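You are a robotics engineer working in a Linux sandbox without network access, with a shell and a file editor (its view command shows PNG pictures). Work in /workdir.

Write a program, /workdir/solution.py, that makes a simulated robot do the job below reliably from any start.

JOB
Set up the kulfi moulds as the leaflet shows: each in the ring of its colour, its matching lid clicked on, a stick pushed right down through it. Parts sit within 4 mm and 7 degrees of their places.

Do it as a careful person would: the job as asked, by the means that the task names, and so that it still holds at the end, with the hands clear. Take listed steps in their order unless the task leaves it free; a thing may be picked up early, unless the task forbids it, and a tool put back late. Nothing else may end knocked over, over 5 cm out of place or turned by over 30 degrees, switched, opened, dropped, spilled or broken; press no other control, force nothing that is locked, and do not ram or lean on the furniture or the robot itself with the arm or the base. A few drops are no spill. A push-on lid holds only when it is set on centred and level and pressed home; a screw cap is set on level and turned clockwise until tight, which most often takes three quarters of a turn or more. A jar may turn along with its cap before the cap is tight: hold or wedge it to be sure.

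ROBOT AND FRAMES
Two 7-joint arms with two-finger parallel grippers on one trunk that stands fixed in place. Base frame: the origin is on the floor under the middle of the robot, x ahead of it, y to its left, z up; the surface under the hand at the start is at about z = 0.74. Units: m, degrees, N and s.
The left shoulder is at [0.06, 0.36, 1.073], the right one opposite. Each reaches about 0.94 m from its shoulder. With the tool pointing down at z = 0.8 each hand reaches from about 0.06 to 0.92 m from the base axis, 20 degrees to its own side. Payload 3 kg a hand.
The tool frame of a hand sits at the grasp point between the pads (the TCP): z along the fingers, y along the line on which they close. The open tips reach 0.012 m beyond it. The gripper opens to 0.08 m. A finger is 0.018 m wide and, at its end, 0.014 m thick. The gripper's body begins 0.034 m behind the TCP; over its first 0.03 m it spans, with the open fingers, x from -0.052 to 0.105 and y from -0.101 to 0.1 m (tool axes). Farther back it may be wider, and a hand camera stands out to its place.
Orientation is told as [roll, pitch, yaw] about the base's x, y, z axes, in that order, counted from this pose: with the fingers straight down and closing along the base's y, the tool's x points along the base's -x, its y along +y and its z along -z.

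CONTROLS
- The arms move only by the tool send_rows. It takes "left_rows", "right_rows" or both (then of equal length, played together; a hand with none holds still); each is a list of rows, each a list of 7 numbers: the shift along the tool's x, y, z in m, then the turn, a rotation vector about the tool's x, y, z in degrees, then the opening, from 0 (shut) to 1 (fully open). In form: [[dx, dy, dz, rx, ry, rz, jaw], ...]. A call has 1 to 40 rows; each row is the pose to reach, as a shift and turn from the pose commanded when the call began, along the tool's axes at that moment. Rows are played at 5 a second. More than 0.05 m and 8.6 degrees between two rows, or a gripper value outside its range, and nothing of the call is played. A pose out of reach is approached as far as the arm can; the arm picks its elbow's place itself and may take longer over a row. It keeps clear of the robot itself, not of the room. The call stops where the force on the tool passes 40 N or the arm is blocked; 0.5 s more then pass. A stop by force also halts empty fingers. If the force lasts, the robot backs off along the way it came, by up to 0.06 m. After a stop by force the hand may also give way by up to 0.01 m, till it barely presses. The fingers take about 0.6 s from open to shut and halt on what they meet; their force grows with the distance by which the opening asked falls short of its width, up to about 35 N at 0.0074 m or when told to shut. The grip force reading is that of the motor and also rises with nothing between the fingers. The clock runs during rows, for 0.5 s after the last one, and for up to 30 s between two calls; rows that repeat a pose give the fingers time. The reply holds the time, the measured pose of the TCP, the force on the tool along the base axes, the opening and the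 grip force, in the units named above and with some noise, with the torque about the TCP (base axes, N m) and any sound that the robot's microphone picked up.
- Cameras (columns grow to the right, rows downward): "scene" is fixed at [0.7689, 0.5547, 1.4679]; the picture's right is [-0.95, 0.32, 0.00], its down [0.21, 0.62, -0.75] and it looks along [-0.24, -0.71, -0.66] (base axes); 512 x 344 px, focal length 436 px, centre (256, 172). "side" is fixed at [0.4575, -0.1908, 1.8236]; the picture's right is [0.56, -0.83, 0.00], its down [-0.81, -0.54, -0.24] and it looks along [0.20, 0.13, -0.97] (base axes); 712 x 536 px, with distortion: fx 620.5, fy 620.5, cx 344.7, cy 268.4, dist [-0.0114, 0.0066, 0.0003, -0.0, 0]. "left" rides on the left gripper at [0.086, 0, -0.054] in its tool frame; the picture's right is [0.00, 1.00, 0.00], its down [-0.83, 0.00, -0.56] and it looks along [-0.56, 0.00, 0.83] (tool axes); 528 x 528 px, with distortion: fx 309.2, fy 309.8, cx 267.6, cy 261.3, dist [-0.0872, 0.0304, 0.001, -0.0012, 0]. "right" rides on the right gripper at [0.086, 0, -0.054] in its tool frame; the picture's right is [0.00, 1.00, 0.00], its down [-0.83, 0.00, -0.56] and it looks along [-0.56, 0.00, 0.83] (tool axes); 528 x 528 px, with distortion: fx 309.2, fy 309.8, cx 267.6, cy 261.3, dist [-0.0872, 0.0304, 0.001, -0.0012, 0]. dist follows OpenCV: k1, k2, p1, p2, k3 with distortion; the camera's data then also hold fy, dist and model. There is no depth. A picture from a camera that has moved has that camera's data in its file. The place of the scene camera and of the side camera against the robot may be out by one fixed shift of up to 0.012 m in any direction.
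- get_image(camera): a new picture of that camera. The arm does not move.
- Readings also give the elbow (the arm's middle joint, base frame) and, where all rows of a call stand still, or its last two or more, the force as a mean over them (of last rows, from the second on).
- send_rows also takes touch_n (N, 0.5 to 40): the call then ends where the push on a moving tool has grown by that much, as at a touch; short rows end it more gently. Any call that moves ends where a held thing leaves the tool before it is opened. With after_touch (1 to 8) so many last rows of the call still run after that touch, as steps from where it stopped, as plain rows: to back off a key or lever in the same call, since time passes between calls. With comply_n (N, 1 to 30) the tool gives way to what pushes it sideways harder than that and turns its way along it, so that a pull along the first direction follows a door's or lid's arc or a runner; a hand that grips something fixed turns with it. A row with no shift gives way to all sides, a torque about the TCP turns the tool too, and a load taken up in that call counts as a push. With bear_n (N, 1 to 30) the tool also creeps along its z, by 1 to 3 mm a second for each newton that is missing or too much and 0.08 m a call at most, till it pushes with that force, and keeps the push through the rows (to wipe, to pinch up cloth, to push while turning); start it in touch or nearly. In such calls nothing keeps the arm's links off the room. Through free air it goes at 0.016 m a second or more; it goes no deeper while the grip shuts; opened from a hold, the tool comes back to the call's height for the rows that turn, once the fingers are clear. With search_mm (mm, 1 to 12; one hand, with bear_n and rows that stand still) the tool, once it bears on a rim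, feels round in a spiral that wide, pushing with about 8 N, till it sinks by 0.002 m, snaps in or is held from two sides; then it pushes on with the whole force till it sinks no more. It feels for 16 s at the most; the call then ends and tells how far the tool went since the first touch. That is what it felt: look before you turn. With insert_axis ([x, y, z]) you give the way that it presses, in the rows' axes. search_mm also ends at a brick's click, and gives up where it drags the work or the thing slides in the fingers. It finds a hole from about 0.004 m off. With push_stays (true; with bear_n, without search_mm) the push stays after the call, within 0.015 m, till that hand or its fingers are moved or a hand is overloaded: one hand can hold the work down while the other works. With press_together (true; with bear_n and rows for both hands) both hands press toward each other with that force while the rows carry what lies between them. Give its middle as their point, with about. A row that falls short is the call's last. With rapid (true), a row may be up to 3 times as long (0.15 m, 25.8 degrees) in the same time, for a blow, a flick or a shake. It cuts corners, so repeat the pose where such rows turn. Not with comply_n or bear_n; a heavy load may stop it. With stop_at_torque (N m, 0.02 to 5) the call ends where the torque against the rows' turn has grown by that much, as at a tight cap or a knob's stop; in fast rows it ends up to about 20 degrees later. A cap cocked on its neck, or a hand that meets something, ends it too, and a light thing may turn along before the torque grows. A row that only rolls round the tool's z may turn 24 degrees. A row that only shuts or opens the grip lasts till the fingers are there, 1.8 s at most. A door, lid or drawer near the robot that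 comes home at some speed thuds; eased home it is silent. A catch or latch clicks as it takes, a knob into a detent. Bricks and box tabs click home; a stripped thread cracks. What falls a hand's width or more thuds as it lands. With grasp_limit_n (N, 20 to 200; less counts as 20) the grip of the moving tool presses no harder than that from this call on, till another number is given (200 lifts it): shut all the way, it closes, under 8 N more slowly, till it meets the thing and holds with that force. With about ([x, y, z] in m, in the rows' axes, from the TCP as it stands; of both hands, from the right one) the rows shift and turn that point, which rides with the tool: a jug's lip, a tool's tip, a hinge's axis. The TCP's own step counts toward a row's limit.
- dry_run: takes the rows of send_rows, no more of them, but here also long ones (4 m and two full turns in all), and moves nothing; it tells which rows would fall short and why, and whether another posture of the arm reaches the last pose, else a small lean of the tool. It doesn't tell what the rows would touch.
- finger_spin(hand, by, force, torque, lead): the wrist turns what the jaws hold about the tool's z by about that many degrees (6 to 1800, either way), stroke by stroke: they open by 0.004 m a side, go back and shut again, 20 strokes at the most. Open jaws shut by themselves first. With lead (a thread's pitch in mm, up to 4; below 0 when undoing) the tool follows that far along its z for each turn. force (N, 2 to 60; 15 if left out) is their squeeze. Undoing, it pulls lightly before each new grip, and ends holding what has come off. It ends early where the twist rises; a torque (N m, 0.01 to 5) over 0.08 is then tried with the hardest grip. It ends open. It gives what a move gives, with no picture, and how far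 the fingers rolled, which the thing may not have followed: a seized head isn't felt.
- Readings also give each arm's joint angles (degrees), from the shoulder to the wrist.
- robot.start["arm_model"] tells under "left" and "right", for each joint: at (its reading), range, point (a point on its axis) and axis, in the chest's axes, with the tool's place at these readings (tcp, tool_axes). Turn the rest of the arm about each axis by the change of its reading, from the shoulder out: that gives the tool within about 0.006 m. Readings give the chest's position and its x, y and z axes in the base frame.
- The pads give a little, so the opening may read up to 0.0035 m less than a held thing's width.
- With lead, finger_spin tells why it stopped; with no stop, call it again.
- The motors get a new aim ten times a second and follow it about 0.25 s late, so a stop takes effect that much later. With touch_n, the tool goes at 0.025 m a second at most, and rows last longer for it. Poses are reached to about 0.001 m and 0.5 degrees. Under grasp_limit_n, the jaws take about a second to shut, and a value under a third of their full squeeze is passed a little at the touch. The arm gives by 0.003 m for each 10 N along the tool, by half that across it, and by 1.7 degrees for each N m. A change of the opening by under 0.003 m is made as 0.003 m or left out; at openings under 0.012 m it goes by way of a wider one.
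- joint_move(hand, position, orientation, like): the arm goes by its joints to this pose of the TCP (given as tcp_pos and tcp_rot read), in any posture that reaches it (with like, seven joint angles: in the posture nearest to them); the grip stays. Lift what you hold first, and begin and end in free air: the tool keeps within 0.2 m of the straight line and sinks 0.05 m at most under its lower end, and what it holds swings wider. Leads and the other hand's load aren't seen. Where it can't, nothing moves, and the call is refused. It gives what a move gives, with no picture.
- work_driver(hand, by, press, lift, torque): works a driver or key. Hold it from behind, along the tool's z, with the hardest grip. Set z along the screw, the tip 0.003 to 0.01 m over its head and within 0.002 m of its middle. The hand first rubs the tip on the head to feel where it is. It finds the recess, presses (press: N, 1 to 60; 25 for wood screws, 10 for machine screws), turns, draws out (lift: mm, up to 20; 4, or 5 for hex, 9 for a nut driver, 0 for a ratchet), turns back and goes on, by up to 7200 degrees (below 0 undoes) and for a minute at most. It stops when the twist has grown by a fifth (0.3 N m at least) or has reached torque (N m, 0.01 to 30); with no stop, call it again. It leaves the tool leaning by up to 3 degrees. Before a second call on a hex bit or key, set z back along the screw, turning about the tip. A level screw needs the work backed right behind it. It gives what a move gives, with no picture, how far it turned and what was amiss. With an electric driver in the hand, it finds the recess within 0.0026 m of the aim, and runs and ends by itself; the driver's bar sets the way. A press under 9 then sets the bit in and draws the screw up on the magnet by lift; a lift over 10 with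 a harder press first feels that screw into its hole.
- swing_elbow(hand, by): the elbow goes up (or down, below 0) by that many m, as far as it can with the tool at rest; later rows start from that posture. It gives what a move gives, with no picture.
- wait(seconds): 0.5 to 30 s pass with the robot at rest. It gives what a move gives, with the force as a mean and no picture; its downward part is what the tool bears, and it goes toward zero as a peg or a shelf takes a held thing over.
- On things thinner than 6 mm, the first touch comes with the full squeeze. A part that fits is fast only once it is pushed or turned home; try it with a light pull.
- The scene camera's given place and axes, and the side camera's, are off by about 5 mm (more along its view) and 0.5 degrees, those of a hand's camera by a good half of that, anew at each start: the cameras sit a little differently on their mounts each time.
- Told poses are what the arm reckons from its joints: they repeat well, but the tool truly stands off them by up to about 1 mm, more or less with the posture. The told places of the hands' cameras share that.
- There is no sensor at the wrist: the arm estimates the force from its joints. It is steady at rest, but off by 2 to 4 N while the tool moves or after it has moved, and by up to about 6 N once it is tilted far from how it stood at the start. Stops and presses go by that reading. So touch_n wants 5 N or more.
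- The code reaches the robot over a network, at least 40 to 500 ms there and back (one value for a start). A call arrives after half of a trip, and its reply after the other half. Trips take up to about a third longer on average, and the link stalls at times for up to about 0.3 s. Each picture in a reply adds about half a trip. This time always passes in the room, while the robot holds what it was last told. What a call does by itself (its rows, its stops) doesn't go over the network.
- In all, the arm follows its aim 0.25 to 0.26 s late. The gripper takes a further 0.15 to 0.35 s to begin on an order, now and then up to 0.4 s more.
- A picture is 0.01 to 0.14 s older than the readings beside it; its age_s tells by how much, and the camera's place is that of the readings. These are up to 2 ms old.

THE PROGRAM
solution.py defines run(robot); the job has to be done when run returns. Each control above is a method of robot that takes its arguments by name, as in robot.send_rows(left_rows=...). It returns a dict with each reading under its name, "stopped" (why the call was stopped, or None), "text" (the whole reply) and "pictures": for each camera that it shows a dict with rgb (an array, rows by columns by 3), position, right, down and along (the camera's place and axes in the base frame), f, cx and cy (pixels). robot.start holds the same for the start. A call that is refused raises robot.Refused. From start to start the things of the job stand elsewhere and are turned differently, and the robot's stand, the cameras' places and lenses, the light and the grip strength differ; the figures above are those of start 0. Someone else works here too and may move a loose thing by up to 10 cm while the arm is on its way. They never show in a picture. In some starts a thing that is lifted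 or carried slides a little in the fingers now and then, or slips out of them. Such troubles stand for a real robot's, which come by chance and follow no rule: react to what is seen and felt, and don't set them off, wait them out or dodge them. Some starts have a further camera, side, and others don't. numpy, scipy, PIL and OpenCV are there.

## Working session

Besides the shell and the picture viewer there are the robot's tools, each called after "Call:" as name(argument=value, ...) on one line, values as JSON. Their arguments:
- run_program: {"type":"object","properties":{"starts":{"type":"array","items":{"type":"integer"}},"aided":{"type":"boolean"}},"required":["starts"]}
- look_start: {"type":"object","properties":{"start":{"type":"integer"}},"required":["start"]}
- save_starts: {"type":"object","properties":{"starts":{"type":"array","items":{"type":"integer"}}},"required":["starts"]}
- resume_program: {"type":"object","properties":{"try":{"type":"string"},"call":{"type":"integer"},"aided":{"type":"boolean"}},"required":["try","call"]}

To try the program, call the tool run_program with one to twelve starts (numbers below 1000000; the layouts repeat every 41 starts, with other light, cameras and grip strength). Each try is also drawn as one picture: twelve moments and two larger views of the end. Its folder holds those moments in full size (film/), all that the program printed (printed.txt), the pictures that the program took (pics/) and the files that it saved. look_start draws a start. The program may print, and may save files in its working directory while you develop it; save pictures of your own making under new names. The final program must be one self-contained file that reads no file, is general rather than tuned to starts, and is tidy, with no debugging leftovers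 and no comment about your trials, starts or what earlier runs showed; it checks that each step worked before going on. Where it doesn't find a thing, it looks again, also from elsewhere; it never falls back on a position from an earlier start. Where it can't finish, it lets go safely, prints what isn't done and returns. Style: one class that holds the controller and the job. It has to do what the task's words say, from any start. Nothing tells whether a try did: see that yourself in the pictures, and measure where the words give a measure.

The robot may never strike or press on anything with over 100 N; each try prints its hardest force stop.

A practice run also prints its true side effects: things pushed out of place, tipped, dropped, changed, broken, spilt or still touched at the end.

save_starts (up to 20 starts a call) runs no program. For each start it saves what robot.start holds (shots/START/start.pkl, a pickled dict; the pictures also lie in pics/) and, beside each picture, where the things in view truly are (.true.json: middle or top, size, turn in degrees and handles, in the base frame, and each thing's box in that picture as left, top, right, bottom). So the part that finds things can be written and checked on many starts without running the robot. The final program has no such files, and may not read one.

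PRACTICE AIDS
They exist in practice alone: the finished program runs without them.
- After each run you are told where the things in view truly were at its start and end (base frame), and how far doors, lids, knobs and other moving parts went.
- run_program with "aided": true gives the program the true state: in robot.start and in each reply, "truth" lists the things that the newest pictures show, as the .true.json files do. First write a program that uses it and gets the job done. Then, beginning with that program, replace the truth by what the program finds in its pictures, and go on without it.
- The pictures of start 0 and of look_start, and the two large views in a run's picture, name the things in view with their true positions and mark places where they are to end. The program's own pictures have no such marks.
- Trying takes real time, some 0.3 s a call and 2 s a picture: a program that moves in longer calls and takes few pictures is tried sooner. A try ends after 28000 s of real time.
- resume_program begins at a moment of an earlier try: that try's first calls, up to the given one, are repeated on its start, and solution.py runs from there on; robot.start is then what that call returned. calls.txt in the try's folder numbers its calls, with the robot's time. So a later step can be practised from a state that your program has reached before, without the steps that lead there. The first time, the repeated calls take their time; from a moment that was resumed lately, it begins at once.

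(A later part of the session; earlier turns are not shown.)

```bash
cd /workdir && ls runs | tail -30; sed -n 680,700p runs/016_start42/log.txt | cut -c1-330; ls runs/016_start42 | head -20
```

```text
014_start27
014_start28
014_start29
014_start30
014_start31
014_start32
014_start33
014_start34
015_start17
015_start22
015_start23
015_start24
015_start29
015_start33
015_start34
015_start35
015_start36
015_start37
015_start38
015_start39
016_start22
016_start24
016_start34
016_start36
016_start38
016_start41
016_start42
016_start43
016_start44
016_start45
PLAN blue ring's stick NONE 19.6s
PLAN blue ring's stick NONE 16.7s
PLAN blue ring's stick NONE 16.7s
PLAN blue ring's stick NONE 16.5s
PLAN blue ring's stick NONE 18.1s
PLAN blue ring's stick NONE 16.8s
PLAN blue ring's stick NONE 17.4s
DRAG 0.0 blue ring's stick loose [0.6136, 0.0138, 0.7993] lean 89 az -173 err [-0.4, -0.2, 0.3] true tilt 90 ('left', 0.08, [0.5583, -0.0396, 0.8163, -180.0, -28.0], [-0.149, -0.0173, 0.0]) 8.7s
 827.3  send l 15 [0.566, -0.0163, 0.921] [-137.2, -20.0] F [1.8, 1.1, 0.6] w 0.08 0.1 q [22.0, 25.0, 20.0, 109.0, -38.0, 51.0, -72.0]    
 829.4  send l 7 [0.5582, -0.0399, 0.916] [-179.9, -27.9] F [-0.3, 1.6, -1.3] w 0.08 0.0 q [20.0, 23.0, 21.0, 118.0, -58.0, 29.0, -94.0]    
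 831.1  send l 5 [0.5583, -0.0397, 0.8558] [-179.8, -27.9] F [-0.9, 0.5, -0.2] w 0.08 0.1 q [23.0, 30.0, 16.0, 116.0, -67.0, 26.0, -85.0]    
 834.1  send l 13 [0.5589, -0.0393, 0.8166] [-179.9, -27.9] F [-0.7, 1.0, 0.2] w 0.08 0.1 q [25.0, 35.0, 14.0, 114.0, -72.0, 25.0, -80.0]  5.0 STOP stopped in row 12 (left hand): the force on the tool changed by as much as was asked; the commanded pose now l 
 835.9  send l 40 [0.5439, -0.0422, 0.8143] [-180.0, -28.0] F [-1.3, -0.2, -1.5] w 0.08 0.1 q [26.0, 34.0, 14.0, 115.0, -73.0, 26.0, -78.0]   STOP stopped in row 6 (left hand): the force on the tool passed its limit at 221 N (the readings are from after the 
 837.8  send l 6 [0.5455, -0.0419, 0.8549] [-180.1, -28.1] F [-1.6, 0.6, -1.2] w 0.08 0.0 q [24.0, 29.0, 16.0, 117.0, -68.0, 27.0, -84.0]    
 838.9  send l 2 [0.5458, -0.0415, 0.8643] [-180.1, -28.0] F [-0.3, -0.1, -0.8] w 0.08 0.1 q [23.0, 28.0, 17.0, 118.0, -66.0, 26.0, -85.0]    
 841.5  send l 10 [0.4558, -0.0178, 0.9387] [-121.8, -0.1] F [1.4, 0.9, -1.2] w 0.08 0.1 q [14.0, 12.0, 30.0, 127.0, -9.0, 43.0, -72.0]    
 841.5  look 127 left
 844.9  send l 12 [0.4659, -0.0046, 0.9792] [-42.0, 0.2] F [-0.8, -0.7, -2.0] w 0.08 0.1 q [18.0, 6.0, 24.0, 126.0, -4.0, 48.0, 2.0]    
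 844.9  look 128 left
 848.3  send l 12 [0.4779, 0.0066, 0.9392] [38.0, -0.1] F [-0.1, 0.7, -0.2] w 0.08 0.0 q [24.0, 10.0, 16.0, 127.0, -4.0, 43.0, 81.0]    
 848.3  look 129 left
calls.txt
film
film.png
log.txt
look_001.pkl
look_002.pkl
look_003.pkl
look_004.pkl
look_005.pkl
look_006.pkl
look_007.pkl
look_008.pkl
look_009.pkl
look_010.pkl
look_011.pkl
look_012.pkl
look_013.pkl
look_014.pkl
look_015.pkl
look_016.pkl
```

```bash
cd /workdir && grep -n "RACK" runs/016_start42/log.txt | cut -c1-200; sed -n 692p runs/016_start42/log.txt; grep -n "83[45]\.[0-9]" runs/016_start42/calls.txt | cut -c1-400; cat tools/looks.py; sed -n 668,680p runs/016_start42/log.txt | cut -c1-250; cat runs/016_start42/printed.txt | head -40
```

```text
9:RACK right [2.16, 0.04, -2.94] [-0.03, 0.09, 0.0] rack [0.6169, 0.0409, -0.2638]
23:RACK left [1.51, -1.75, -6.48] [0.11, 0.22, -0.16] rack [0.6158, 0.0403, -0.0453]
901:RACK right [2.16, 0.04, -2.94] [-0.03, 0.09, 0.0] rack [0.6174, 0.0411, -0.2059]
 835.9  send l 40 [0.5439, -0.0422, 0.8143] [-180.0, -28.0] F [-1.3, -0.2, -1.5] w 0.08 0.1 q [26.0, 34.0, 14.0, 115.0, -73.0, 26.0, -78.0]   STOP stopped in row 6 (left hand): the force on the tool passed its limit at 221 N (the readings are from after the 
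468:468 834.1 s send_rows
469:469 835.9 s send_rows
import sys,pickle,cv2,numpy as np
sys.path.insert(0,'tools'); from sheet import sheet
run=sys.argv[1]; ns=[int(a) for a in sys.argv[4:]]
ims=[cv2.cvtColor(pickle.load(open(f'runs/{run}/look_{n:03d}.pkl','rb'))['picture']['rgb'],cv2.COLOR_RGB2BGR) for n in ns]
sheet(ims,'view/looks.png',int(sys.argv[2]),float(sys.argv[3]),[f'{run} {n}' for n in ns])
 779.9  send l 7 [0.5836, 0.0401, 0.9502] [-30.0, -0.0] F [-0.3, 1.0, -0.2] w 0.0046 29.2 q [21.0, 19.0, 11.0, 112.0, -5.0, 49.0, 4.0] foot [0.5831, 0.0398, 0.8404] 6.0 STOP stopped in row 6 (left hand): the force on the tool changed by as much as wa
 779.9  look 125 left
SWING 0.1
 783.6  send l 14 [0.5839, 0.0398, 0.9096] [-30.1, 0.2] F [0.9, -0.5, 7.2] w 0.0046 29.1 q [21.0, 23.0, 11.0, 113.0, -6.0, 44.0, 5.0] foot [0.5836, 0.0391, 0.7998]   
 786.9  send l 13 [0.5842, 0.0393, 0.8689] [-30.0, 0.1] F [-1.8, 0.1, 7.1] w 0.0046 28.4 q [22.0, 27.0, 10.0, 113.0, -7.0, 40.0, 6.0] foot [0.5838, 0.0389, 0.7591]   
 788.1  send l 3 [0.5841, 0.0395, 0.8685] [-30.0, 0.3] F [-2.2, 0.4, 11.4] w 0.0046 29.3 q [22.0, 27.0, 10.0, 113.0, -7.0, 40.0, 6.0] foot [0.5841, 0.0389, 0.7587]   
 789.6  send l 4 [0.5837, 0.0398, 0.8684] [-30.0, 0.1] F [-0.1, -0.3, 2.8] w 0.0046 28.8 q [22.0, 27.0, 10.0, 113.0, -7.0, 40.0, 6.0] foot [0.5833, 0.0394, 0.7586]   
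BORE pink ring's stick True home 0.8674
 791.3  send l 3 [0.5835, 0.0399, 0.8675] [-30.0, 0.1] F [-0.9, 0.1, -0.3] w 0.0197 0.1 q [22.0, 27.0, 10.0, 113.0, -7.0, 40.0, 6.0]    
 793.4  send l 7 [0.5835, 0.0398, 0.9381] [-30.0, 0.1] F [1.0, -0.3, -1.6] w 0.0197 0.1 q [21.0, 20.0, 11.0, 112.0, -5.0, 48.0, 5.0]    
 793.4  look 126 left
SITS pink ring's stick True support 0.94 [0.0, 0.2, 0.0] lean 0.4 err [-0.9, -0.3, 0.5] true tilt 0
PLAN blue ring's stick NONE 19.6s
Setback: the red ring's mould slipped out of the fingers
Setback: the blue ring's mould slipped out of the fingers
Setback: the yellow ring's lid slipped out of the fingers
Setback: the red ring's stick slipped out of the fingers
Setback: the purple ring's stick slipped out of the fingers
Setback: the blue ring's stick has shifted in the fingers
Setback: the blue ring's stick has shifted in the fingers
Setback: the blue ring's stick has shifted in the fingers
Setback: the yellow ring's mould was not found
```

```bash
cd /workdir && python3 tools/looks.py 016_start42 3 1.0 124 125 126 127 128 129
```

```text
(no output)
```

View /workdir/view/looks.png

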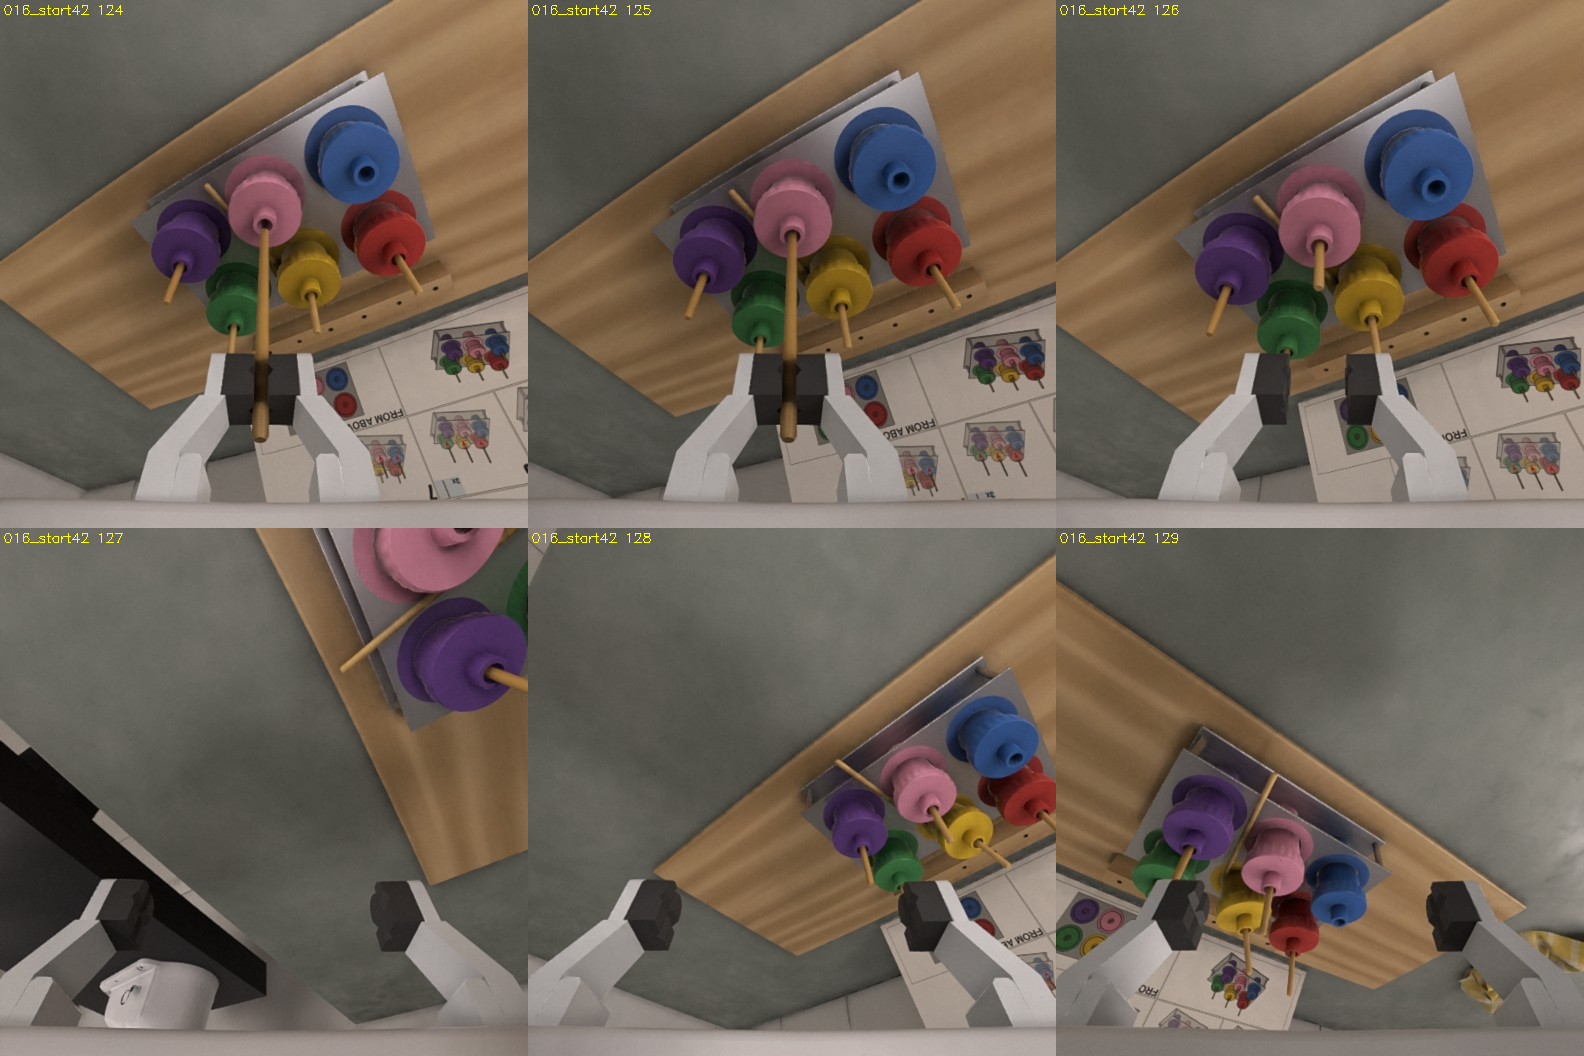

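```bash
cd /workdir && cp solution.py solution_dbg_016.py && cp -r src src_v4 && cat > tools/exp_drag.py <<'EOF'
import numpy as np
from scipy.spatial.transform import Rotation
TOOL_DOWN = np.diag([-1.0, 1.0, -1.0])
MODE = "__MODE__"
def run(robot):
    r = robot.start
    def axes(r): return Rotation.from_euler("xyz", r["left_tcp_rot"], degrees=True).as_matrix() @ TOOL_DOWN
    def show(tag, r): print(tag, r["time_s"], r["left_tcp_pos"], r["left_contact_force"], r["left_ft_torque"], r["left_grip_width"], r["stopped"], r.get("heard", ""))
    def shift(r, v, step, **o):
        n = int(np.clip(np.ceil(np.linalg.norm(v) / step), 1, 38)); local = axes(r).T @ v
        rows = [[*map(float, s * local), 0., 0., 0., 1.0] for s in np.minimum(np.arange(1, n + 3) / n, 1.0)]
        return robot.send_rows(left_rows=rows, **o)
    show("start", r)
    way = np.array([-0.149, -0.0173, 0.0])
    if MODE == "same":
        r = shift(r, way, 0.004, bear_n=5.0); show("drag", r); print(r["text"])
    elif MODE == "seg":
        for k in range(12):
            r = shift(r, way / 37.0, 0.004, bear_n=5.0); show("seg%d" % k, r)
            if r["stopped"]: break
    elif MODE == "plain":
        r = shift(r, np.array([0, 0, -0.0012]), 0.004); show("pre", r)
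        r = shift(r, way, 0.004, touch_n=8.0); show("drag", r)
    r = shift(r, np.array([0, 0, 0.08]), 0.01); show("up", r)
    robot.get_image(camera="left")
EOF
sed 's/__MODE__/same/' tools/exp_drag.py > solution.py
```

```text
(no output)
```

Call:
resume_program(try="016_start42", call=468, aided=true)

```text
start 42: the program ran to its end; ended at 846 s after 3 calls; force stops 0; side effects: none; picture: runs/017_start42/film.png
truly, at the start (base frame, m): red mould middle [0.746, 0.23, 0.786], turned -90.0 degrees; bamboo stick middle [0.765, 0.14, 0.812], turned -90.0 degrees; yellow mould middle [0.543, 0.234, 0.786], turned 28.0 degrees; bamboo stick middle [0.765, 0.1, 0.812], turned -90.0 degrees; green mould middle [0.7, 0.388, 0.786], turned 27.0 degrees; bamboo stick middle [0.765, 0.06, 0.812], turned -90.0 degrees; blue mould middle [0.82, 0.317, 0.786], turned -28.0 degrees; bamboo stick middle [0.765, 0.02, 0.812], turned -90.0 degrees; pink mould middle [0.542, 0.381, 0.786], turned 51.0 degrees; bamboo stick middle [0.765, -0.02, 0.812], turned -90.0 degrees; purple mould middle [0.671, 0.261, 0.786], turned -23.0 degrees; bamboo stick middle [0.765, -0.06, 0.812], turned -90.0 degrees; red mould lid middle [0.566, -0.24, 0.761], turned -90.0 degrees; yellow mould lid middle [0.772, -0.155, 0.761], turned -63.0 degrees; green mould lid middle [0.665, -0.17, 0.761], turned -126.0 degrees; blue mould lid middle [0.566, -0.15, 0.761], turned -90.0 degrees
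truly, at the end (base frame, m): red mould middle [0.65, 0.108, 0.792], turned -112.0 degrees; bamboo stick middle [0.583, 0.04, 0.82], turned -102.0 degrees; yellow mould middle [0.65, 0.039, 0.795], turned 2.0 degrees; bamboo stick middle [0.582, -0.027, 0.82], turned -76.0 degrees; green mould middle [0.65, -0.027, 0.792], turned -4.0 degrees; bamboo stick middle [0.517, 0.01, 0.778], turned -107.0 degrees; blue mould middle [0.583, 0.109, 0.792], turned -112.0 degrees; bamboo stick middle [0.65, 0.108, 0.82], turned -57.0 degrees; pink mould middle [0.583, 0.04, 0.792], turned 13.0 degrees; bamboo stick middle [0.647, 0.047, 0.822], turned -113.0 degrees; purple mould middle [0.582, -0.027, 0.792], turned -42.0 degrees; bamboo stick middle [0.65, -0.027, 0.82], turned -114.0 degrees; red mould lid middle [0.65, 0.108, 0.834], turned -61.0 degrees; yellow mould lid middle [0.646, 0.05, 0.835], turned 50.0 degrees; green mould lid middle [0.65, -0.027, 0.834], turned -147.0 degrees; blue mould lid middle [0.583, 0.109, 0.834], turned -79.0 degrees
start 834.1 [0.5589, -0.0395, 0.8167] [-0.7, 1.0, 0.2] [-0.11, 0.06, -0.01] 0.08 stopped in row 12 (left hand): the force on the tool changed by as much as was asked; the commanded pose now lies on the row's line, as far along as the tool got 
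drag 842.8 [0.4428, -0.0571, 0.7551] [-2.2, 2.3, 2.7] [-0.1, 0.15, -0.04] 0.08 None 
time_s: 842.8
left_tcp_pos: [0.4428, -0.0571, 0.7551]
left_tcp_rot: [0.0, 27.8, -179.9]
left_contact_force: [-2.2, 2.3, 2.7]
left_mean force: [-0.79, 1.82, 0.76]
left_ft_torque: [-0.1, 0.15, -0.04]
left_grip_width: 0.08
left_grasp_force: 0.0
left_joint angles: [35.0, 36.2, 11.8, 121.3, -87.0, 25.7, -55.0]
left_elbow: [0.2569, 0.202, 1.28]
right_tcp_pos: [0.402, -0.4509, 1.051]
right_tcp_rot: [-0.2, 0.0, 0.3]
right_contact_force: [-0.9, -0.7, 1.1]
right_mean force: [-0.83, -0.66, 1.11]
right_ft_torque: [0.06, 0.24, -0.03]
right_grip_width: 0.08
right_grasp_force: 0.1
right_joint angles: [3.6, -35.3, -17.7, 154.0, -11.8, 60.5, -5.3]
right_elbow: [-0.057, -0.3919, 1.3759]
left joints allow a turn about the tool's z of: [150.0, -170.0]
chest position: [-0.0001, -0.0001, 1.073]
chest axes: [[1.0, 0.0, 0.0001], [0.0, 1.0, 0.0], [-0.0001, 0.0, 1.0]]
up 845.4 [0.4431, -0.0567, 0.8332] [-0.5, -0.6, -1.9] [-0.01, -0.08, -0.13] 0.08 None
```

```bash
cd /workdir; cat tools/tilted.py; python3 tools/tilted.py 016_start42 | head -40
```

```text
import pickle,glob,sys
for run in sys.argv[1:]:
    prev={}
    for f in sorted(glob.glob(f'/workdir/runs/{run}/look_*.pkl')):
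        d=pickle.load(open(f,'rb'))
        for t in d['truth'] or []:
            if t['name'].endswith(' mould') and t['centre'][2]>0.79 and t['centre'][2]<0.80:
                if abs(t['tilt']-prev.get(t['name'],0))>1.5: print(run,f[-7:-4],t['name'],t['centre'],t['tilt']); prev[t['name']]=t['tilt']
016_start42 127 yellow mould [0.65, 0.039, 0.795] 16
```

```bash
cd /workdir && grep -v " send \| look " runs/016_start42/log.txt | sed -n '/SITS purple ring.s lid/,$p' | cut -c1-190 | grep -v "^SWING" | head -150
```

```text
SITS purple ring's lid True support 0.77 [1.7, 2.3, 0.5] lean 0.3 (no truth)
PLAN pink ring's lid right top depth 0.0115 aside 0.0 yaw 10 tilt 0 pitch 0   0.1s
SIGHT True support 0.99 pink ring's lid loose [0.7251, -0.2825, 0.7617] lean 0 az 0 (no truth)
SIGHT True support 0.96 pink ring's lid loose [0.7249, -0.2823, 0.7617] lean 0 az 0 (no truth)
GRIP pink ring's lid support 0.81 dfoot [0.3, 0.4, -0.9] dpitch -0.2 lean 0.0 (no truth)
ENTRY pink ring's lid True [0.5835, 0.0419, 0.8301] moved [1.5, 2.2, 0.2] support 0.87 err [0.8, 0.6, 0.6] true tilt 0
GRIP pink ring's lid support 0.75 dfoot [0.3, 0.1, -0.4] dpitch -0.4 lean 0.6 (no truth)
BORE pink ring's lid True home 0.8457
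SITS pink ring's lid True support 0.78 [2.3, 2.2, 0.7] lean 0.3 (no truth)
PLAN blue ring's lid right top depth 0.0115 aside 0.0 yaw 40 tilt 0 pitch 0   0.1s
SIGHT True support 0.95 blue ring's lid loose [0.5681, -0.1486, 0.7617] lean 0 az 0 err [2.1, 1.4, 0.7] true tilt 0
SIGHT True support 0.88 blue ring's lid loose [0.568, -0.1484, 0.7617] lean 0 az 0 err [2.0, 1.6, 0.7] true tilt 0
GRIP blue ring's lid support 0.72 dfoot [0.3, 0.3, -0.2] dpitch -0.3 lean 0.7 err [1.6, 2.0, 0.9] true tilt 1
ENTRY blue ring's lid True [0.583, 0.1097, 0.8298] moved [1.8, 2.4, 0.0] support 0.79 err [0.9, 0.9, 0.3] true tilt 0
GRIP blue ring's lid support 0.72 dfoot [0.0, 0.1, -0.1] dpitch -0.1 lean 0.0 err [1.9, 1.3, 0.6] true tilt 0
BORE blue ring's lid True home 0.8463
SITS blue ring's lid True support 0.85 [2.4, 2.4, 0.5] lean 0.2 err [1.1, 1.1, -0.0] true tilt 0
PLAN green ring's stick right top depth 0.027 aside 0.0 yaw 50 tilt 0 pitch -0   0.1s
SIGHT True support 0.75 green ring's stick loose [0.7666, -0.0593, 0.8115] lean 0 az -139 err [0.6, 0.7, 0.5] true tilt 0
SIGHT True support 0.83 green ring's stick loose [0.7671, -0.059, 0.8115] lean 0 az -123 err [1.1, 1.0, 0.5] true tilt 0
GRIP green ring's stick support 0.86 dfoot [0.0, 0.6, -0.5] dpitch 0.0 lean 1.4 err [1.3, 0.3, 0.3] true tilt 0
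ENTRY green ring's stick True [0.6519, -0.0269, 0.8465] moved [0.2, -0.2, -0.0] support 0.84 err [1.8, 1.0, -0.2] true tilt 0
GRIP green ring's stick support 0.97 dfoot [1.0, -0.0, 0.1] dpitch 0.5 lean 1.9 err [0.5, 0.7, 0.7] true tilt 0
BORE green ring's stick True home 0.8674
SITS green ring's stick True support 1.00 [-0.1, -0.1, 0.1] lean 1.2 err [0.1, -0.5, 0.6] true tilt 0
PLAN yellow ring's stick right top depth 0.027 aside 0.0 yaw 50 tilt 7 pitch 7   0.2s
SIGHT True support 0.82 yellow ring's stick loose [0.7666, -0.0191, 0.8115] lean 0 az -79 err [0.6, 0.9, 0.5] true tilt 0
SIGHT True support 0.88 yellow ring's stick loose [0.7668, -0.0192, 0.8115] lean 0 az -68 err [0.8, 0.8, 0.5] true tilt 0
GRIP yellow ring's stick support 0.72 dfoot [-0.0, 0.6, -0.1] dpitch 0.0 lean 0.0 err [0.7, -0.0, -0.2] true tilt 0
ENTRY yellow ring's stick True [0.6509, 0.0415, 0.8465] moved [0.5, -0.8, -0.0] support 0.68 err [1.8, 0.6, -0.1] true tilt 0
GRIP yellow ring's stick support 0.81 dfoot [-1.0, -0.0, 0.0] dpitch -0.5 lean 0.0 err [1.8, 0.5, -0.1] true tilt 0
BORE yellow ring's stick True home 0.8689
SITS yellow ring's stick True support 0.95 [-0.1, -0.2, 0.1] lean 1.4 err [0.2, -0.2, 0.6] true tilt 0
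PLAN red ring's stick right top depth 0.027 aside 0.0 yaw 50 tilt 7 pitch 7   0.4s
SIGHT True support 0.81 red ring's stick loose [0.7669, 0.0209, 0.8115] lean 0 az -20 err [0.9, 0.9, 0.5] true tilt 0
SIGHT True support 0.76 red ring's stick loose [0.7672, 0.0211, 0.8115] lean 0 az 11 err [1.2, 1.1, 0.5] true tilt 0
 624.1 DROPPED red ring's stick [0.7669, 0.0211, 0.9896, 49.9506, 7.1003]
 626.1 SETBACK the red ring's stick slipped out of the fingers
SITS red ring's stick False support 0.09 [117.7, -87.1, 120.5] lean 0.4 err [-1.1, 1.6, 129.0] true tilt 2
SEARCHED red ring's stick loose [0.7691, 0.0185, 0.8115] lean 0 az -38 err [1.1, -0.5, -0.5] true tilt 2 10s
PLAN red ring's stick left top depth 0.027 aside 0.0 yaw -50 tilt 7 pitch 7   0.3s
 641.0 PARKED right [28.0, 61.0, -2.0, 42.0, 2.0, 77.0, 79.0] -> [4.0, -35.0, -18.0, 154.0, -12.0, 60.0, -5.0] [0.4022, -0.4516, 1.0508, 0.1997, 0.1]  
SIGHT True support 1.00 red ring's stick loose [0.7685, 0.0177, 0.8115] lean 0 az -44 err [0.5, -1.3, -0.5] true tilt 2
SIGHT True support 1.00 red ring's stick loose [0.7683, 0.0172, 0.8115] lean 0 az -51 err [0.3, -1.8, -0.5] true tilt 2
GRIP red ring's stick support 0.71 dfoot [-0.1, -0.2, -0.6] dpitch -0.0 lean 0.0 err [1.9, -2.0, 1.0] true tilt 2
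ENTRY red ring's stick True [0.6498, 0.1077, 0.8463] moved [-1.0, -1.5, -0.0] support 0.78 err [-0.2, -0.2, -0.3] true tilt 0
GRIP red ring's stick support 0.69 dfoot [3.8, 0.0, 0.4] dpitch 1.9 lean 1.4 err [0.6, -0.8, 0.2] true tilt 1
GRIP red ring's stick support 0.68 dfoot [-0.6, 0.0, 0.3] dpitch -0.4 lean 0.0 err [0.6, -1.1, -0.1] true tilt 1
BORE red ring's stick True home 0.8700
SITS red ring's stick True support 0.79 [0.1, 0.1, -0.0] lean 0.1 err [-0.2, -0.3, 0.5] true tilt 0
PLAN purple ring's stick left top depth 0.027 aside 0.0 yaw -50 tilt 0 pitch -0   0.1s
SIGHT True support 0.93 purple ring's stick loose [0.7661, 0.0601, 0.8115] lean 1 az 167 err [0.1, 0.1, 0.5] true tilt 0
SIGHT True support 1.00 purple ring's stick loose [0.7665, 0.0593, 0.8115] lean 1 az 160 err [0.5, -0.7, 0.5] true tilt 0
 695.5 DROPPED purple ring's stick [0.6353, -0.002, 0.9983, -42.7, 0.2]
 697.6 SETBACK the purple ring's stick slipped out of the fingers
SITS purple ring's stick False support 0.09 [54.4, 25.8, 129.8] lean 0.3 err [-14.3, 24.7, 130.3] true tilt 0
SEARCHED purple ring's stick loose [0.6136, 0.0138, 0.7993] lean 89 az -173 err [-0.4, -0.2, 0.3] true tilt 90 10s
PLAN purple ring's stick NONE 15.6s
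SWAPPED purple ring's stick
PLAN purple ring's stick left top depth 0.027 aside 0.0 yaw -50 tilt 0 pitch -0   0.2s
SIGHT True support 0.79 purple ring's stick loose [0.7674, 0.0983, 0.8115] lean 0 az 177 err [1.4, -1.7, 0.5] true tilt 0
SIGHT True support 0.93 purple ring's stick loose [0.7662, 0.0996, 0.8115] lean 1 az 171 err [0.2, -0.4, 0.5] true tilt 0
GRIP purple ring's stick support 0.83 dfoot [0.0, -0.4, -0.7] dpitch -0.0 lean 0.0 err [0.1, -1.2, 0.6] true tilt 1
ENTRY purple ring's stick True [0.5818, -0.0272, 0.8466] moved [-1.4, -1.3, 0.0] support 0.90 (no truth)
GRIP purple ring's stick support 0.83 dfoot [1.0, 0.1, 0.0] dpitch 0.5 lean 1.1 err [-0.4, -0.3, 0.6] true tilt 0
BORE purple ring's stick True home 0.8672
SITS purple ring's stick True support 0.87 [0.1, -0.3, -0.1] lean 1.4 err [-0.3, -0.3, 0.4] true tilt 0
PLAN pink ring's stick left top depth 0.027 aside 0.0 yaw -20 tilt 0 pitch -0   0.1s
SIGHT True support 0.76 pink ring's stick loose [0.7656, 0.1402, 0.8115] lean 0 az -135 err [-0.4, 0.2, 0.5] true tilt 0
SIGHT True support 0.78 pink ring's stick loose [0.7658, 0.1399, 0.8115] lean 0 az -126 err [-0.2, -0.1, 0.5] true tilt 0
GRIP pink ring's stick support 0.87 dfoot [0.0, -0.4, -0.9] dpitch 0.0 lean 0.7 err [-0.6, -0.0, 0.3] true tilt 0
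ENTRY pink ring's stick True [0.5827, 0.0404, 0.8468] moved [-1.3, -1.4, 0.0] support 0.90 (no truth)
GRIP pink ring's stick support 0.94 dfoot [0.2, 0.0, -0.1] dpitch 0.1 lean 0.8 err [-0.4, 0.1, 1.3] true tilt 0
BORE pink ring's stick True home 0.8674
SITS pink ring's stick True support 0.94 [0.0, 0.2, 0.0] lean 0.4 err [-0.9, -0.3, 0.5] true tilt 0
PLAN blue ring's stick NONE 19.6s
PLAN blue ring's stick NONE 16.7s
PLAN blue ring's stick NONE 16.7s
PLAN blue ring's stick NONE 16.5s
PLAN blue ring's stick NONE 18.1s
PLAN blue ring's stick NONE 16.8s
PLAN blue ring's stick NONE 17.4s
DRAG 0.0 blue ring's stick loose [0.6136, 0.0138, 0.7993] lean 89 az -173 err [-0.4, -0.2, 0.3] true tilt 90 ('left', 0.08, [0.5583, -0.0396, 0.8163, -180.0, -28.0], [-0.149, -0.0173, 0.0]) 
SITS blue ring's stick False support 0.24 [-55.0, -103.9, 40.6] lean 89.4 err [-117.4, -11.4, 0.3] true tilt 90
SITS blue ring's stick False support 0.15 [-60.7, -110.9, 42.7] lean 89.9 err [0.4, 0.1, 1.9] true tilt 90
SEARCHED blue ring's stick loose [0.582, 0.0083, 0.8] lean 90 az -170 err [0.0, 0.3, 1.0] true tilt 90 18s
PLAN blue ring's stick left BASE depth 0.025 aside 0.0 yaw 10 tilt 14 pitch 104 rev  4.2s
SIGHT True support 0.87 blue ring's stick loose [0.5832, 0.0083, 0.8002] lean 90 az 11 err [1.2, 0.3, 1.2] true tilt 90
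SIGHT True support 0.88 blue ring's stick loose [0.5831, 0.0081, 0.7997] lean 90 az 11 err [1.1, 0.1, 0.7] true tilt 90
HANDOVER
OFFERED 1 support 0.83 blue ring's stick held [0.4672, -0.0525, 0.9435] lean 90 az -91 err [-2.8, -9.5, -30.5] true tilt 129
 892.0 SETBACK the blue ring's stick has shifted in the fingers
HANDOVER
 898.0 PARKED right [54.0, 8.0, -38.0, 110.0, 29.0, 80.0, -128.0] -> [5.0, -36.0, -19.0, 154.0, -12.0, 61.0, -4.0] [0.3993, -0.4499, 1.0499, 0.0, -0.2]  
 907.7 UNTWISTED left [-53.0, 72.0, 77.0, 139.0, -66.0, 17.0, -25.0] -> [-3.0, -6.0, -1.0, 125.0, -0.0, 62.0, -4.0]
OFFERED 1 support 0.86 blue ring's stick held [0.4666, -0.0562, 0.9368] lean 91 az -91 err [-3.4, -24.2, -50.2] true tilt 148
 919.0 SETBACK the blue ring's stick has shifted in the fingers
HANDOVER
 925.2 PARKED right [60.0, 8.0, -45.0, 112.0, 30.0, 79.0, -130.0] -> [6.0, -36.0, -20.0, 154.0, -13.0, 61.0, -4.0] [0.3997, -0.4497, 1.0498, -0.1005, -0.1]  
OFFERED 1 support 0.74 blue ring's stick held [0.4717, -0.025, 0.9919] lean 22 az -90 err [1.7, 0.0, 0.9] true tilt 158
 931.8 SETBACK the blue ring's stick has shifted in the fingers
ASIDE blue ring's stick
 939.1 UNTWISTED right [62.0, 10.0, -47.0, 113.0, 32.0, 78.0, -133.0] -> [14.0, -7.0, -18.0, 125.0, -2.0, 61.0, -3.0]
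 941.1 PARKED right [62.0, 10.0, -47.0, 113.0, 32.0, 78.0, -133.0] -> [5.0, -36.0, -19.0, 154.0, -12.0, 61.0, -5.0] [0.3995, -0.4499, 1.0507, -0.0002, -0.1]  
SITS blue ring's stick True support 0.64 [0.2, -0.1, -0.1] lean 0.8 err [-2.0, 67.5, 0.4] true tilt 0
SITS blue ring's stick False support 0.27 [0.2, -0.1, -0.1] lean 0.8 err [-2.0, 67.5, 0.4] true tilt 0
SITS blue ring's stick False support 0.27 [0.2, -0.1, -0.1] lean 0.8 err [-2.0, 67.5, 0.4] true tilt 0
SEARCHED blue ring's stick loose [0.5181, -0.0125, 0.745] lean 90 az -90 err [-63.9, 14.5, -75.0] true tilt 0 28s
PLAN blue ring's stick NONE 7.7s
PLAN blue ring's stick NONE 8.2s
PLAN blue ring's stick NONE 8.5s
PLAN blue ring's stick NONE 8.5s
PLAN blue ring's stick NONE 8.3s
PLAN blue ring's stick NONE 8.5s
PLAN blue ring's stick NONE 8.9s
DRAG 0.0 blue ring's stick loose [0.5181, -0.0125, 0.745] lean 90 az -90 err [-63.9, 14.5, -75.0] true tilt 0 ('right', 0.0, [0.52, -0.068, 0.7611, 20.0, 21.0], [-0.0213, -0.0211, 0.0]) 7.7s
1016.5 PARKED left [40.0, 12.0, -7.0, 124.0, 2.0, 44.0, 77.0] -> [18.0, -39.0, -31.0, 153.0, -22.0, 64.0, 3.0] [0.4015, 0.4507, 1.0512, -0.3, -0.2]  
SITS blue ring's stick False support 0.24 [-84.7, -78.8, -12.9] lean 90.1 err [-85.2, -6.6, -75.0] true tilt 0
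SITS blue ring's stick False support 0.15 [-84.7, -78.8, -12.9] lean 90.1 err [-85.2, -6.6, -75.0] true tilt 0
1053.5 PARKED right [46.0, 20.0, -7.0, 112.0, 3.0, 48.0, 56.0] -> [18.0, -40.0, -31.0, 154.0, -22.0, 63.0, 4.0] [0.4, -0.4504, 1.0506, -0.2, 0.3]  
SITS blue ring's stick False support 0.00 [-124.4, 78.4, -15.6] lean 88.3 err [0.9, 1.6, 2.2] true tilt 90
SEARCHED blue ring's stick loose [0.4231, 0.1312, 0.7413] lean 90 az -122 err [-0.9, 0.2, -0.7] true tilt 90 30s
PLAN blue ring's stick left BASE depth 0.07 aside 0.0 yaw -122 tilt 0 pitch 90   0.9s
SIGHT True support 0.82 blue ring's stick loose [0.4225, 0.1302, 0.741] lean 90 az -122 err [-1.5, -0.8, -1.0] true tilt 90
SIGHT True support 0.98 blue ring's stick loose [0.4221, 0.1297, 0.7414] lean 90 az -122 err [-1.9, -1.3, -0.6] true tilt 90
HANDOVER
OFFERED 1 support 0.83 blue ring's stick held [0.4685, -0.0031, 0.9412] lean 45 az -90 err [-1.5, 3.9, -0.8] true tilt 135
OFFERED 2 support 0.87 blue ring's stick held [0.4708, -0.0046, 0.9424] lean 45 az -90 err [0.8, 2.4, 0.4] true tilt 135
SIGHT True support 0.84 blue ring's stick held [0.4708, -0.0046, 0.9424] lean 45 az -90 err [0.8, 2.4, 0.4] true tilt 135
OFFERED 2 support 0.82 blue ring's stick held [0.4713, -0.0048, 0.9425] lean 45 az -90 err [1.3, 2.2, 0.5] true tilt 135
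SIGHT True support 0.82 blue ring's stick held [0.4713, -0.0048, 0.9425] lean 45 az -90 err [1.3, 2.2, 0.5] true tilt 135
1109.2 PARKED left [46.0, -6.0, -17.0, 142.0, 67.0, 40.0, -113.0] -> [-17.0, -34.0, 3.0, 155.0, 2.0, 59.0, -16.0] [0.4007, 0.4491, 1.0496, 0.1, 0.0]  
1115.0 UNTWISTED right [120.0, -26.0, -86.0, 144.0, 42.0, 19.0, -100.0] -> [11.0, -7.0, -15.0, 125.0, -2.0, 61.0, -3.0]
GRIP blue ring's stick support 0.61 dfoot [0.0, 0.2, -1.3] dpitch 0.0 lean 0.0 err [1.4, 1.0, 0.2] true tilt 180
ENTRY blue ring's stick True [0.5843, 0.1094, 0.8465] moved [0.1, -0.7, -0.1] support 0.75 err [1.1, 0.4, -0.1] true tilt 0
GRIP blue ring's stick support 0.74 dfoot [0.8, 0.1, -0.7] dpitch 0.4 lean 0.0 err [1.2, 1.1, 0.8] true tilt 180
BORE blue ring's stick True home 0.8661
SITS blue ring's stick True support 0.94 [-0.2, -0.1, 0.1] lean 1.2 err [-0.5, -0.6, 0.6] true tilt 180
RACK right [2.16, 0.04, -2.94] [-0.03, 0.09, 0.0] rack [0.6174, 0.0411, -0.2059]
SITS green ring's stick True support 0.79 [0.1, 0.3, 0.0] lean 0.2 err [1.0, 0.2, 0.5] true tilt 0
SITS yellow ring's stick False support 0.17 [0.0, 0.0, 0.0] lean 0.0 err [2.4, -5.0, -1.5] true tilt 15
SITS yellow ring's lid False support 0.24 [0.0, 0.0, 0.0] lean 0.0 err [3.4, -9.0, -1.5] true tilt 15
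SITS yellow ring's mould False support 0.11 [0.0, 0.0, 0.0] lean 0.0 err [-0.6, 2.0, -2.5] true tilt 15
SITS red ring's stick True support 0.81 [0.2, -0.1, 0.0] lean 0.1 err [0.7, 0.7, 0.5] true tilt 0
SITS purple ring's stick True support 1.00 [-0.1, -0.1, 0.1] lean 0.4 err [0.8, 0.5, 0.6] true tilt 0
SITS pink ring's stick True support 0.98 [-0.0, -0.1, 0.0] lean 0.3 err [0.7, 0.9, 0.5] true tilt 0
SITS blue ring's stick True support 0.94 [-0.1, 0.0, 0.1] lean 0.3 err [0.9, 0.3, 0.6] true tilt 180
SITS yellow ring's mould False support 0.12 [0.0, 0.0, 0.0] lean 0.0 err [-0.6, 2.0, -2.5] true tilt 15
SITS yellow ring's lid False support 0.22 [0.0, 0.0, 0.0] lean 0.0 err [3.4, -9.0, -1.5] true tilt 15
SITS yellow ring's stick False support 0.16 [0.0, 0.0, 0.0] lean 0.0 err [2.4, -5.0, -1.5] true tilt 15
```

```bash
cd /workdir && sed 's/__MODE__/plain/' tools/exp_drag.py > solution.py
```

```text
(no output)
```

Call:
resume_program(try="016_start42", call=468, aided=true)

```text
start 42: the program ran to its end; ended at 847 s after 4 calls; force stops 0; side effects: none; picture: runs/018_start42/film.png
truly, at the start (base frame, m): red mould middle [0.746, 0.23, 0.786], turned -90.0 degrees; bamboo stick middle [0.765, 0.14, 0.812], turned -90.0 degrees; yellow mould middle [0.543, 0.234, 0.786], turned 28.0 degrees; bamboo stick middle [0.765, 0.1, 0.812], turned -90.0 degrees; green mould middle [0.7, 0.388, 0.786], turned 27.0 degrees; bamboo stick middle [0.765, 0.06, 0.812], turned -90.0 degrees; blue mould middle [0.82, 0.317, 0.786], turned -28.0 degrees; bamboo stick middle [0.765, 0.02, 0.812], turned -90.0 degrees; pink mould middle [0.542, 0.381, 0.786], turned 51.0 degrees; bamboo stick middle [0.765, -0.02, 0.812], turned -90.0 degrees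; purple mould middle [0.671, 0.261, 0.786], turned -23.0 degrees; bamboo stick middle [0.765, -0.06, 0.812], turned -90.0 degrees; red mould lid middle [0.566, -0.24, 0.761], turned -90.0 degrees; yellow mould lid middle [0.772, -0.155, 0.761], turned -63.0 degrees; green mould lid middle [0.665, -0.17, 0.761], turned -126.0 degrees; blue mould lid middle [0.566, -0.15, 0.761], turned -90.0 degrees
truly, at the end (base frame, m): red mould middle [0.65, 0.108, 0.792], turned -112.0 degrees; yellow mould middle [0.65, 0.04, 0.792], turned 7.0 degrees; green mould middle [0.65, -0.027, 0.792], turned -4.0 degrees; bamboo stick middle [0.578, 0.008, 0.799], turned -86.0 degrees; blue mould middle [0.583, 0.109, 0.792], turned -112.0 degrees; pink mould middle [0.583, 0.04, 0.792], turned 13.0 degrees; purple mould middle [0.582, -0.027, 0.792], turned -42.0 degrees; red mould lid middle [0.65, 0.108, 0.834], turned -61.0 degrees; yellow mould lid middle [0.65, 0.04, 0.834], turned 57.0 degrees; green mould lid middle [0.65, -0.027, 0.834], turned -147.0 degrees; blue mould lid middle [0.583, 0.109, 0.834], turned -79.0 degrees; pink mould lid middle [0.583, 0.04, 0.834], turned -17.0 degrees; purple mould lid middle [0.582, -0.027, 0.834], turned 46.0 degrees; kulfi stand middle [0.616, 0.04, 0.773], turned -90.0 degrees; kulfi board middle [0.671, 0.04, 0.757], turned -90.0 degrees
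start 834.1 [0.5589, -0.0395, 0.8167] [-0.7, 1.0, 0.2] [-0.11, 0.06, -0.01] 0.08 stopped in row 12 (left hand): the force on the tool changed by as much as was asked; the commanded pose now lies on the row's line, as far along as the tool got 
pre 835.4 [0.5589, -0.0396, 0.8164] [-0.2, 0.9, 2.7] [0.0, 0.05, -0.04] 0.08 None 
drag 844.0 [0.4097, -0.0568, 0.8156] [-0.1, 1.0, -1.2] [0.03, -0.04, -0.03] 0.08 None 
up 846.7 [0.4096, -0.0566, 0.895] [-0.1, 1.4, 0.1] [-0.01, 0.1, -0.14] 0.08 None
```

```bash
cd /workdir && cat tools/off.py tools/t_lean2.py; grep -n "RACK" -A3 runs/016_start42/log.txt | tail -5 | cut -c1-150; sed -n 890,901p runs/016_start42/log.txt | grep look
```

```text
import sys,pickle,json,time,glob,os,copy
sys.path.insert(0,'/workdir/tools'); from sheet import sheet
exec(open('/workdir/clean.py').read())
def load(run,n):
    d=pickle.load(open(f'/workdir/runs/{run}/look_{n:03d}.pkl','rb'))
    job=KulfiJob.__new__(KulfiJob); vars(job).update(d['job']); job.reading=d['reading']
    for p in job.parts: vars(p).setdefault('tried',[])
    job.chance=np.random.default_rng(0)
    view=job.make_view(d['camera'],d['picture']); view.rgb=d['picture']['rgb']; view.truth=d['truth']
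    return job,view
def bgr(view): return cv2.cvtColor(view.rgb,cv2.COLOR_RGB2BGR)
def grey(m): return cv2.cvtColor(np.clip(m*255,0,255).astype(np.uint8),cv2.COLOR_GRAY2BGR)
def draw(im,view,part,col=(255,255,255)):
    for q in project(view,outline(view,part.kind,part.foot,part.axis)[0]): cv2.circle(im,tuple(np.round(q*4).astype(int)),2,col,-1,cv2.LINE_AA,2)
    return im
def tname(part): return {"mould": part.colour + " mould", "lid": part.colour + " mould lid", "stick": "bamboo stick"}[part.kind]
def terr(part,truth):
    mid=part.foot+part.axis*SHAPES[part.kind].length/2; c=[t for t in truth if t['name']==tname(part)]
    if not c: return None
    return min((mid-t['centre'] for t in c),key=np.linalg.norm)*1000
def loadmany(run,ns,state=None):
    job,_=load(run,state or ns[-1]); views=[]
    for n in ns:
        d=pickle.load(open(f'/workdir/runs/{run}/look_{n:03d}.pkl','rb')); job.reading=d['reading']
        v=job.make_view(d['camera'],d['picture']); v.rgb=d['picture']['rgb']; v.truth=d['truth']; views.append(v)
    return job,views
LAB={'purple':(200,0,140),'pink':(200,150,255),'red':(0,0,255),'yellow':(0,230,255),'green':(0,200,0),'blue':(255,100,0)}
def labels(view):
    im=np.zeros(view.hidden.shape+(3,),np.uint8)
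    for c,col in LAB.items(): im[view.masks[c]>0]=col
    return im
def fmt(v,n=3): return np.round(np.asarray(v,float),n).tolist()
exec(open('/workdir/tools/off.py').read())
for run,ns in (('014_start34',[132,133,134]),('012_start22',[122,123,124]),('014_start30',None),('014_start31',None)):
    if ns is None:
        k=len(glob.glob(f'/workdir/runs/{run}/look_*.pkl')); ns=[k-2,k-1,k]
    job,views=loadmany(run,ns); t=time.time()
    for ring in range(6):
        r=job.leans(views,ring)
        if r:
            st=job.stack(ring); print(run,ring,[(p.name,fmt(middle(p)),round(lean(p.axis)),fmt(terr(p,views[-1].truth),1) if terr(p,views[-1].truth) is not None else None) for p in st])
            g=job.plan(st[-1],[]); print('   plan',g and (g.hand,g.yaw,g.tilt,g.depth,g.pitch),'holder',job.holder())
    print(run,'%.1fs'%(time.time()-t))
--
901:RACK right [2.16, 0.04, -2.94] [-0.03, 0.09, 0.0] rack [0.6174, 0.0411, -0.2059]
902-SITS green ring's stick True support 0.79 [0.1, 0.3, 0.0] lean 0.2 err [1.0, 0.2, 0.5] true tilt 0
903-SITS yellow ring's stick False support 0.17 [0.0, 0.0, 0.0] lean 0.0 err [2.4, -5.0, -1.5] true tilt 15
904-SITS yellow ring's lid False support 0.24 [0.0, 0.0, 0.0] lean 0.0 err [3.4, -9.0, -1.5] true tilt 15
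1141.6  look 164 right
1144.5  look 165 right
1147.9  look 166 right
1151.2  look 167 right
```

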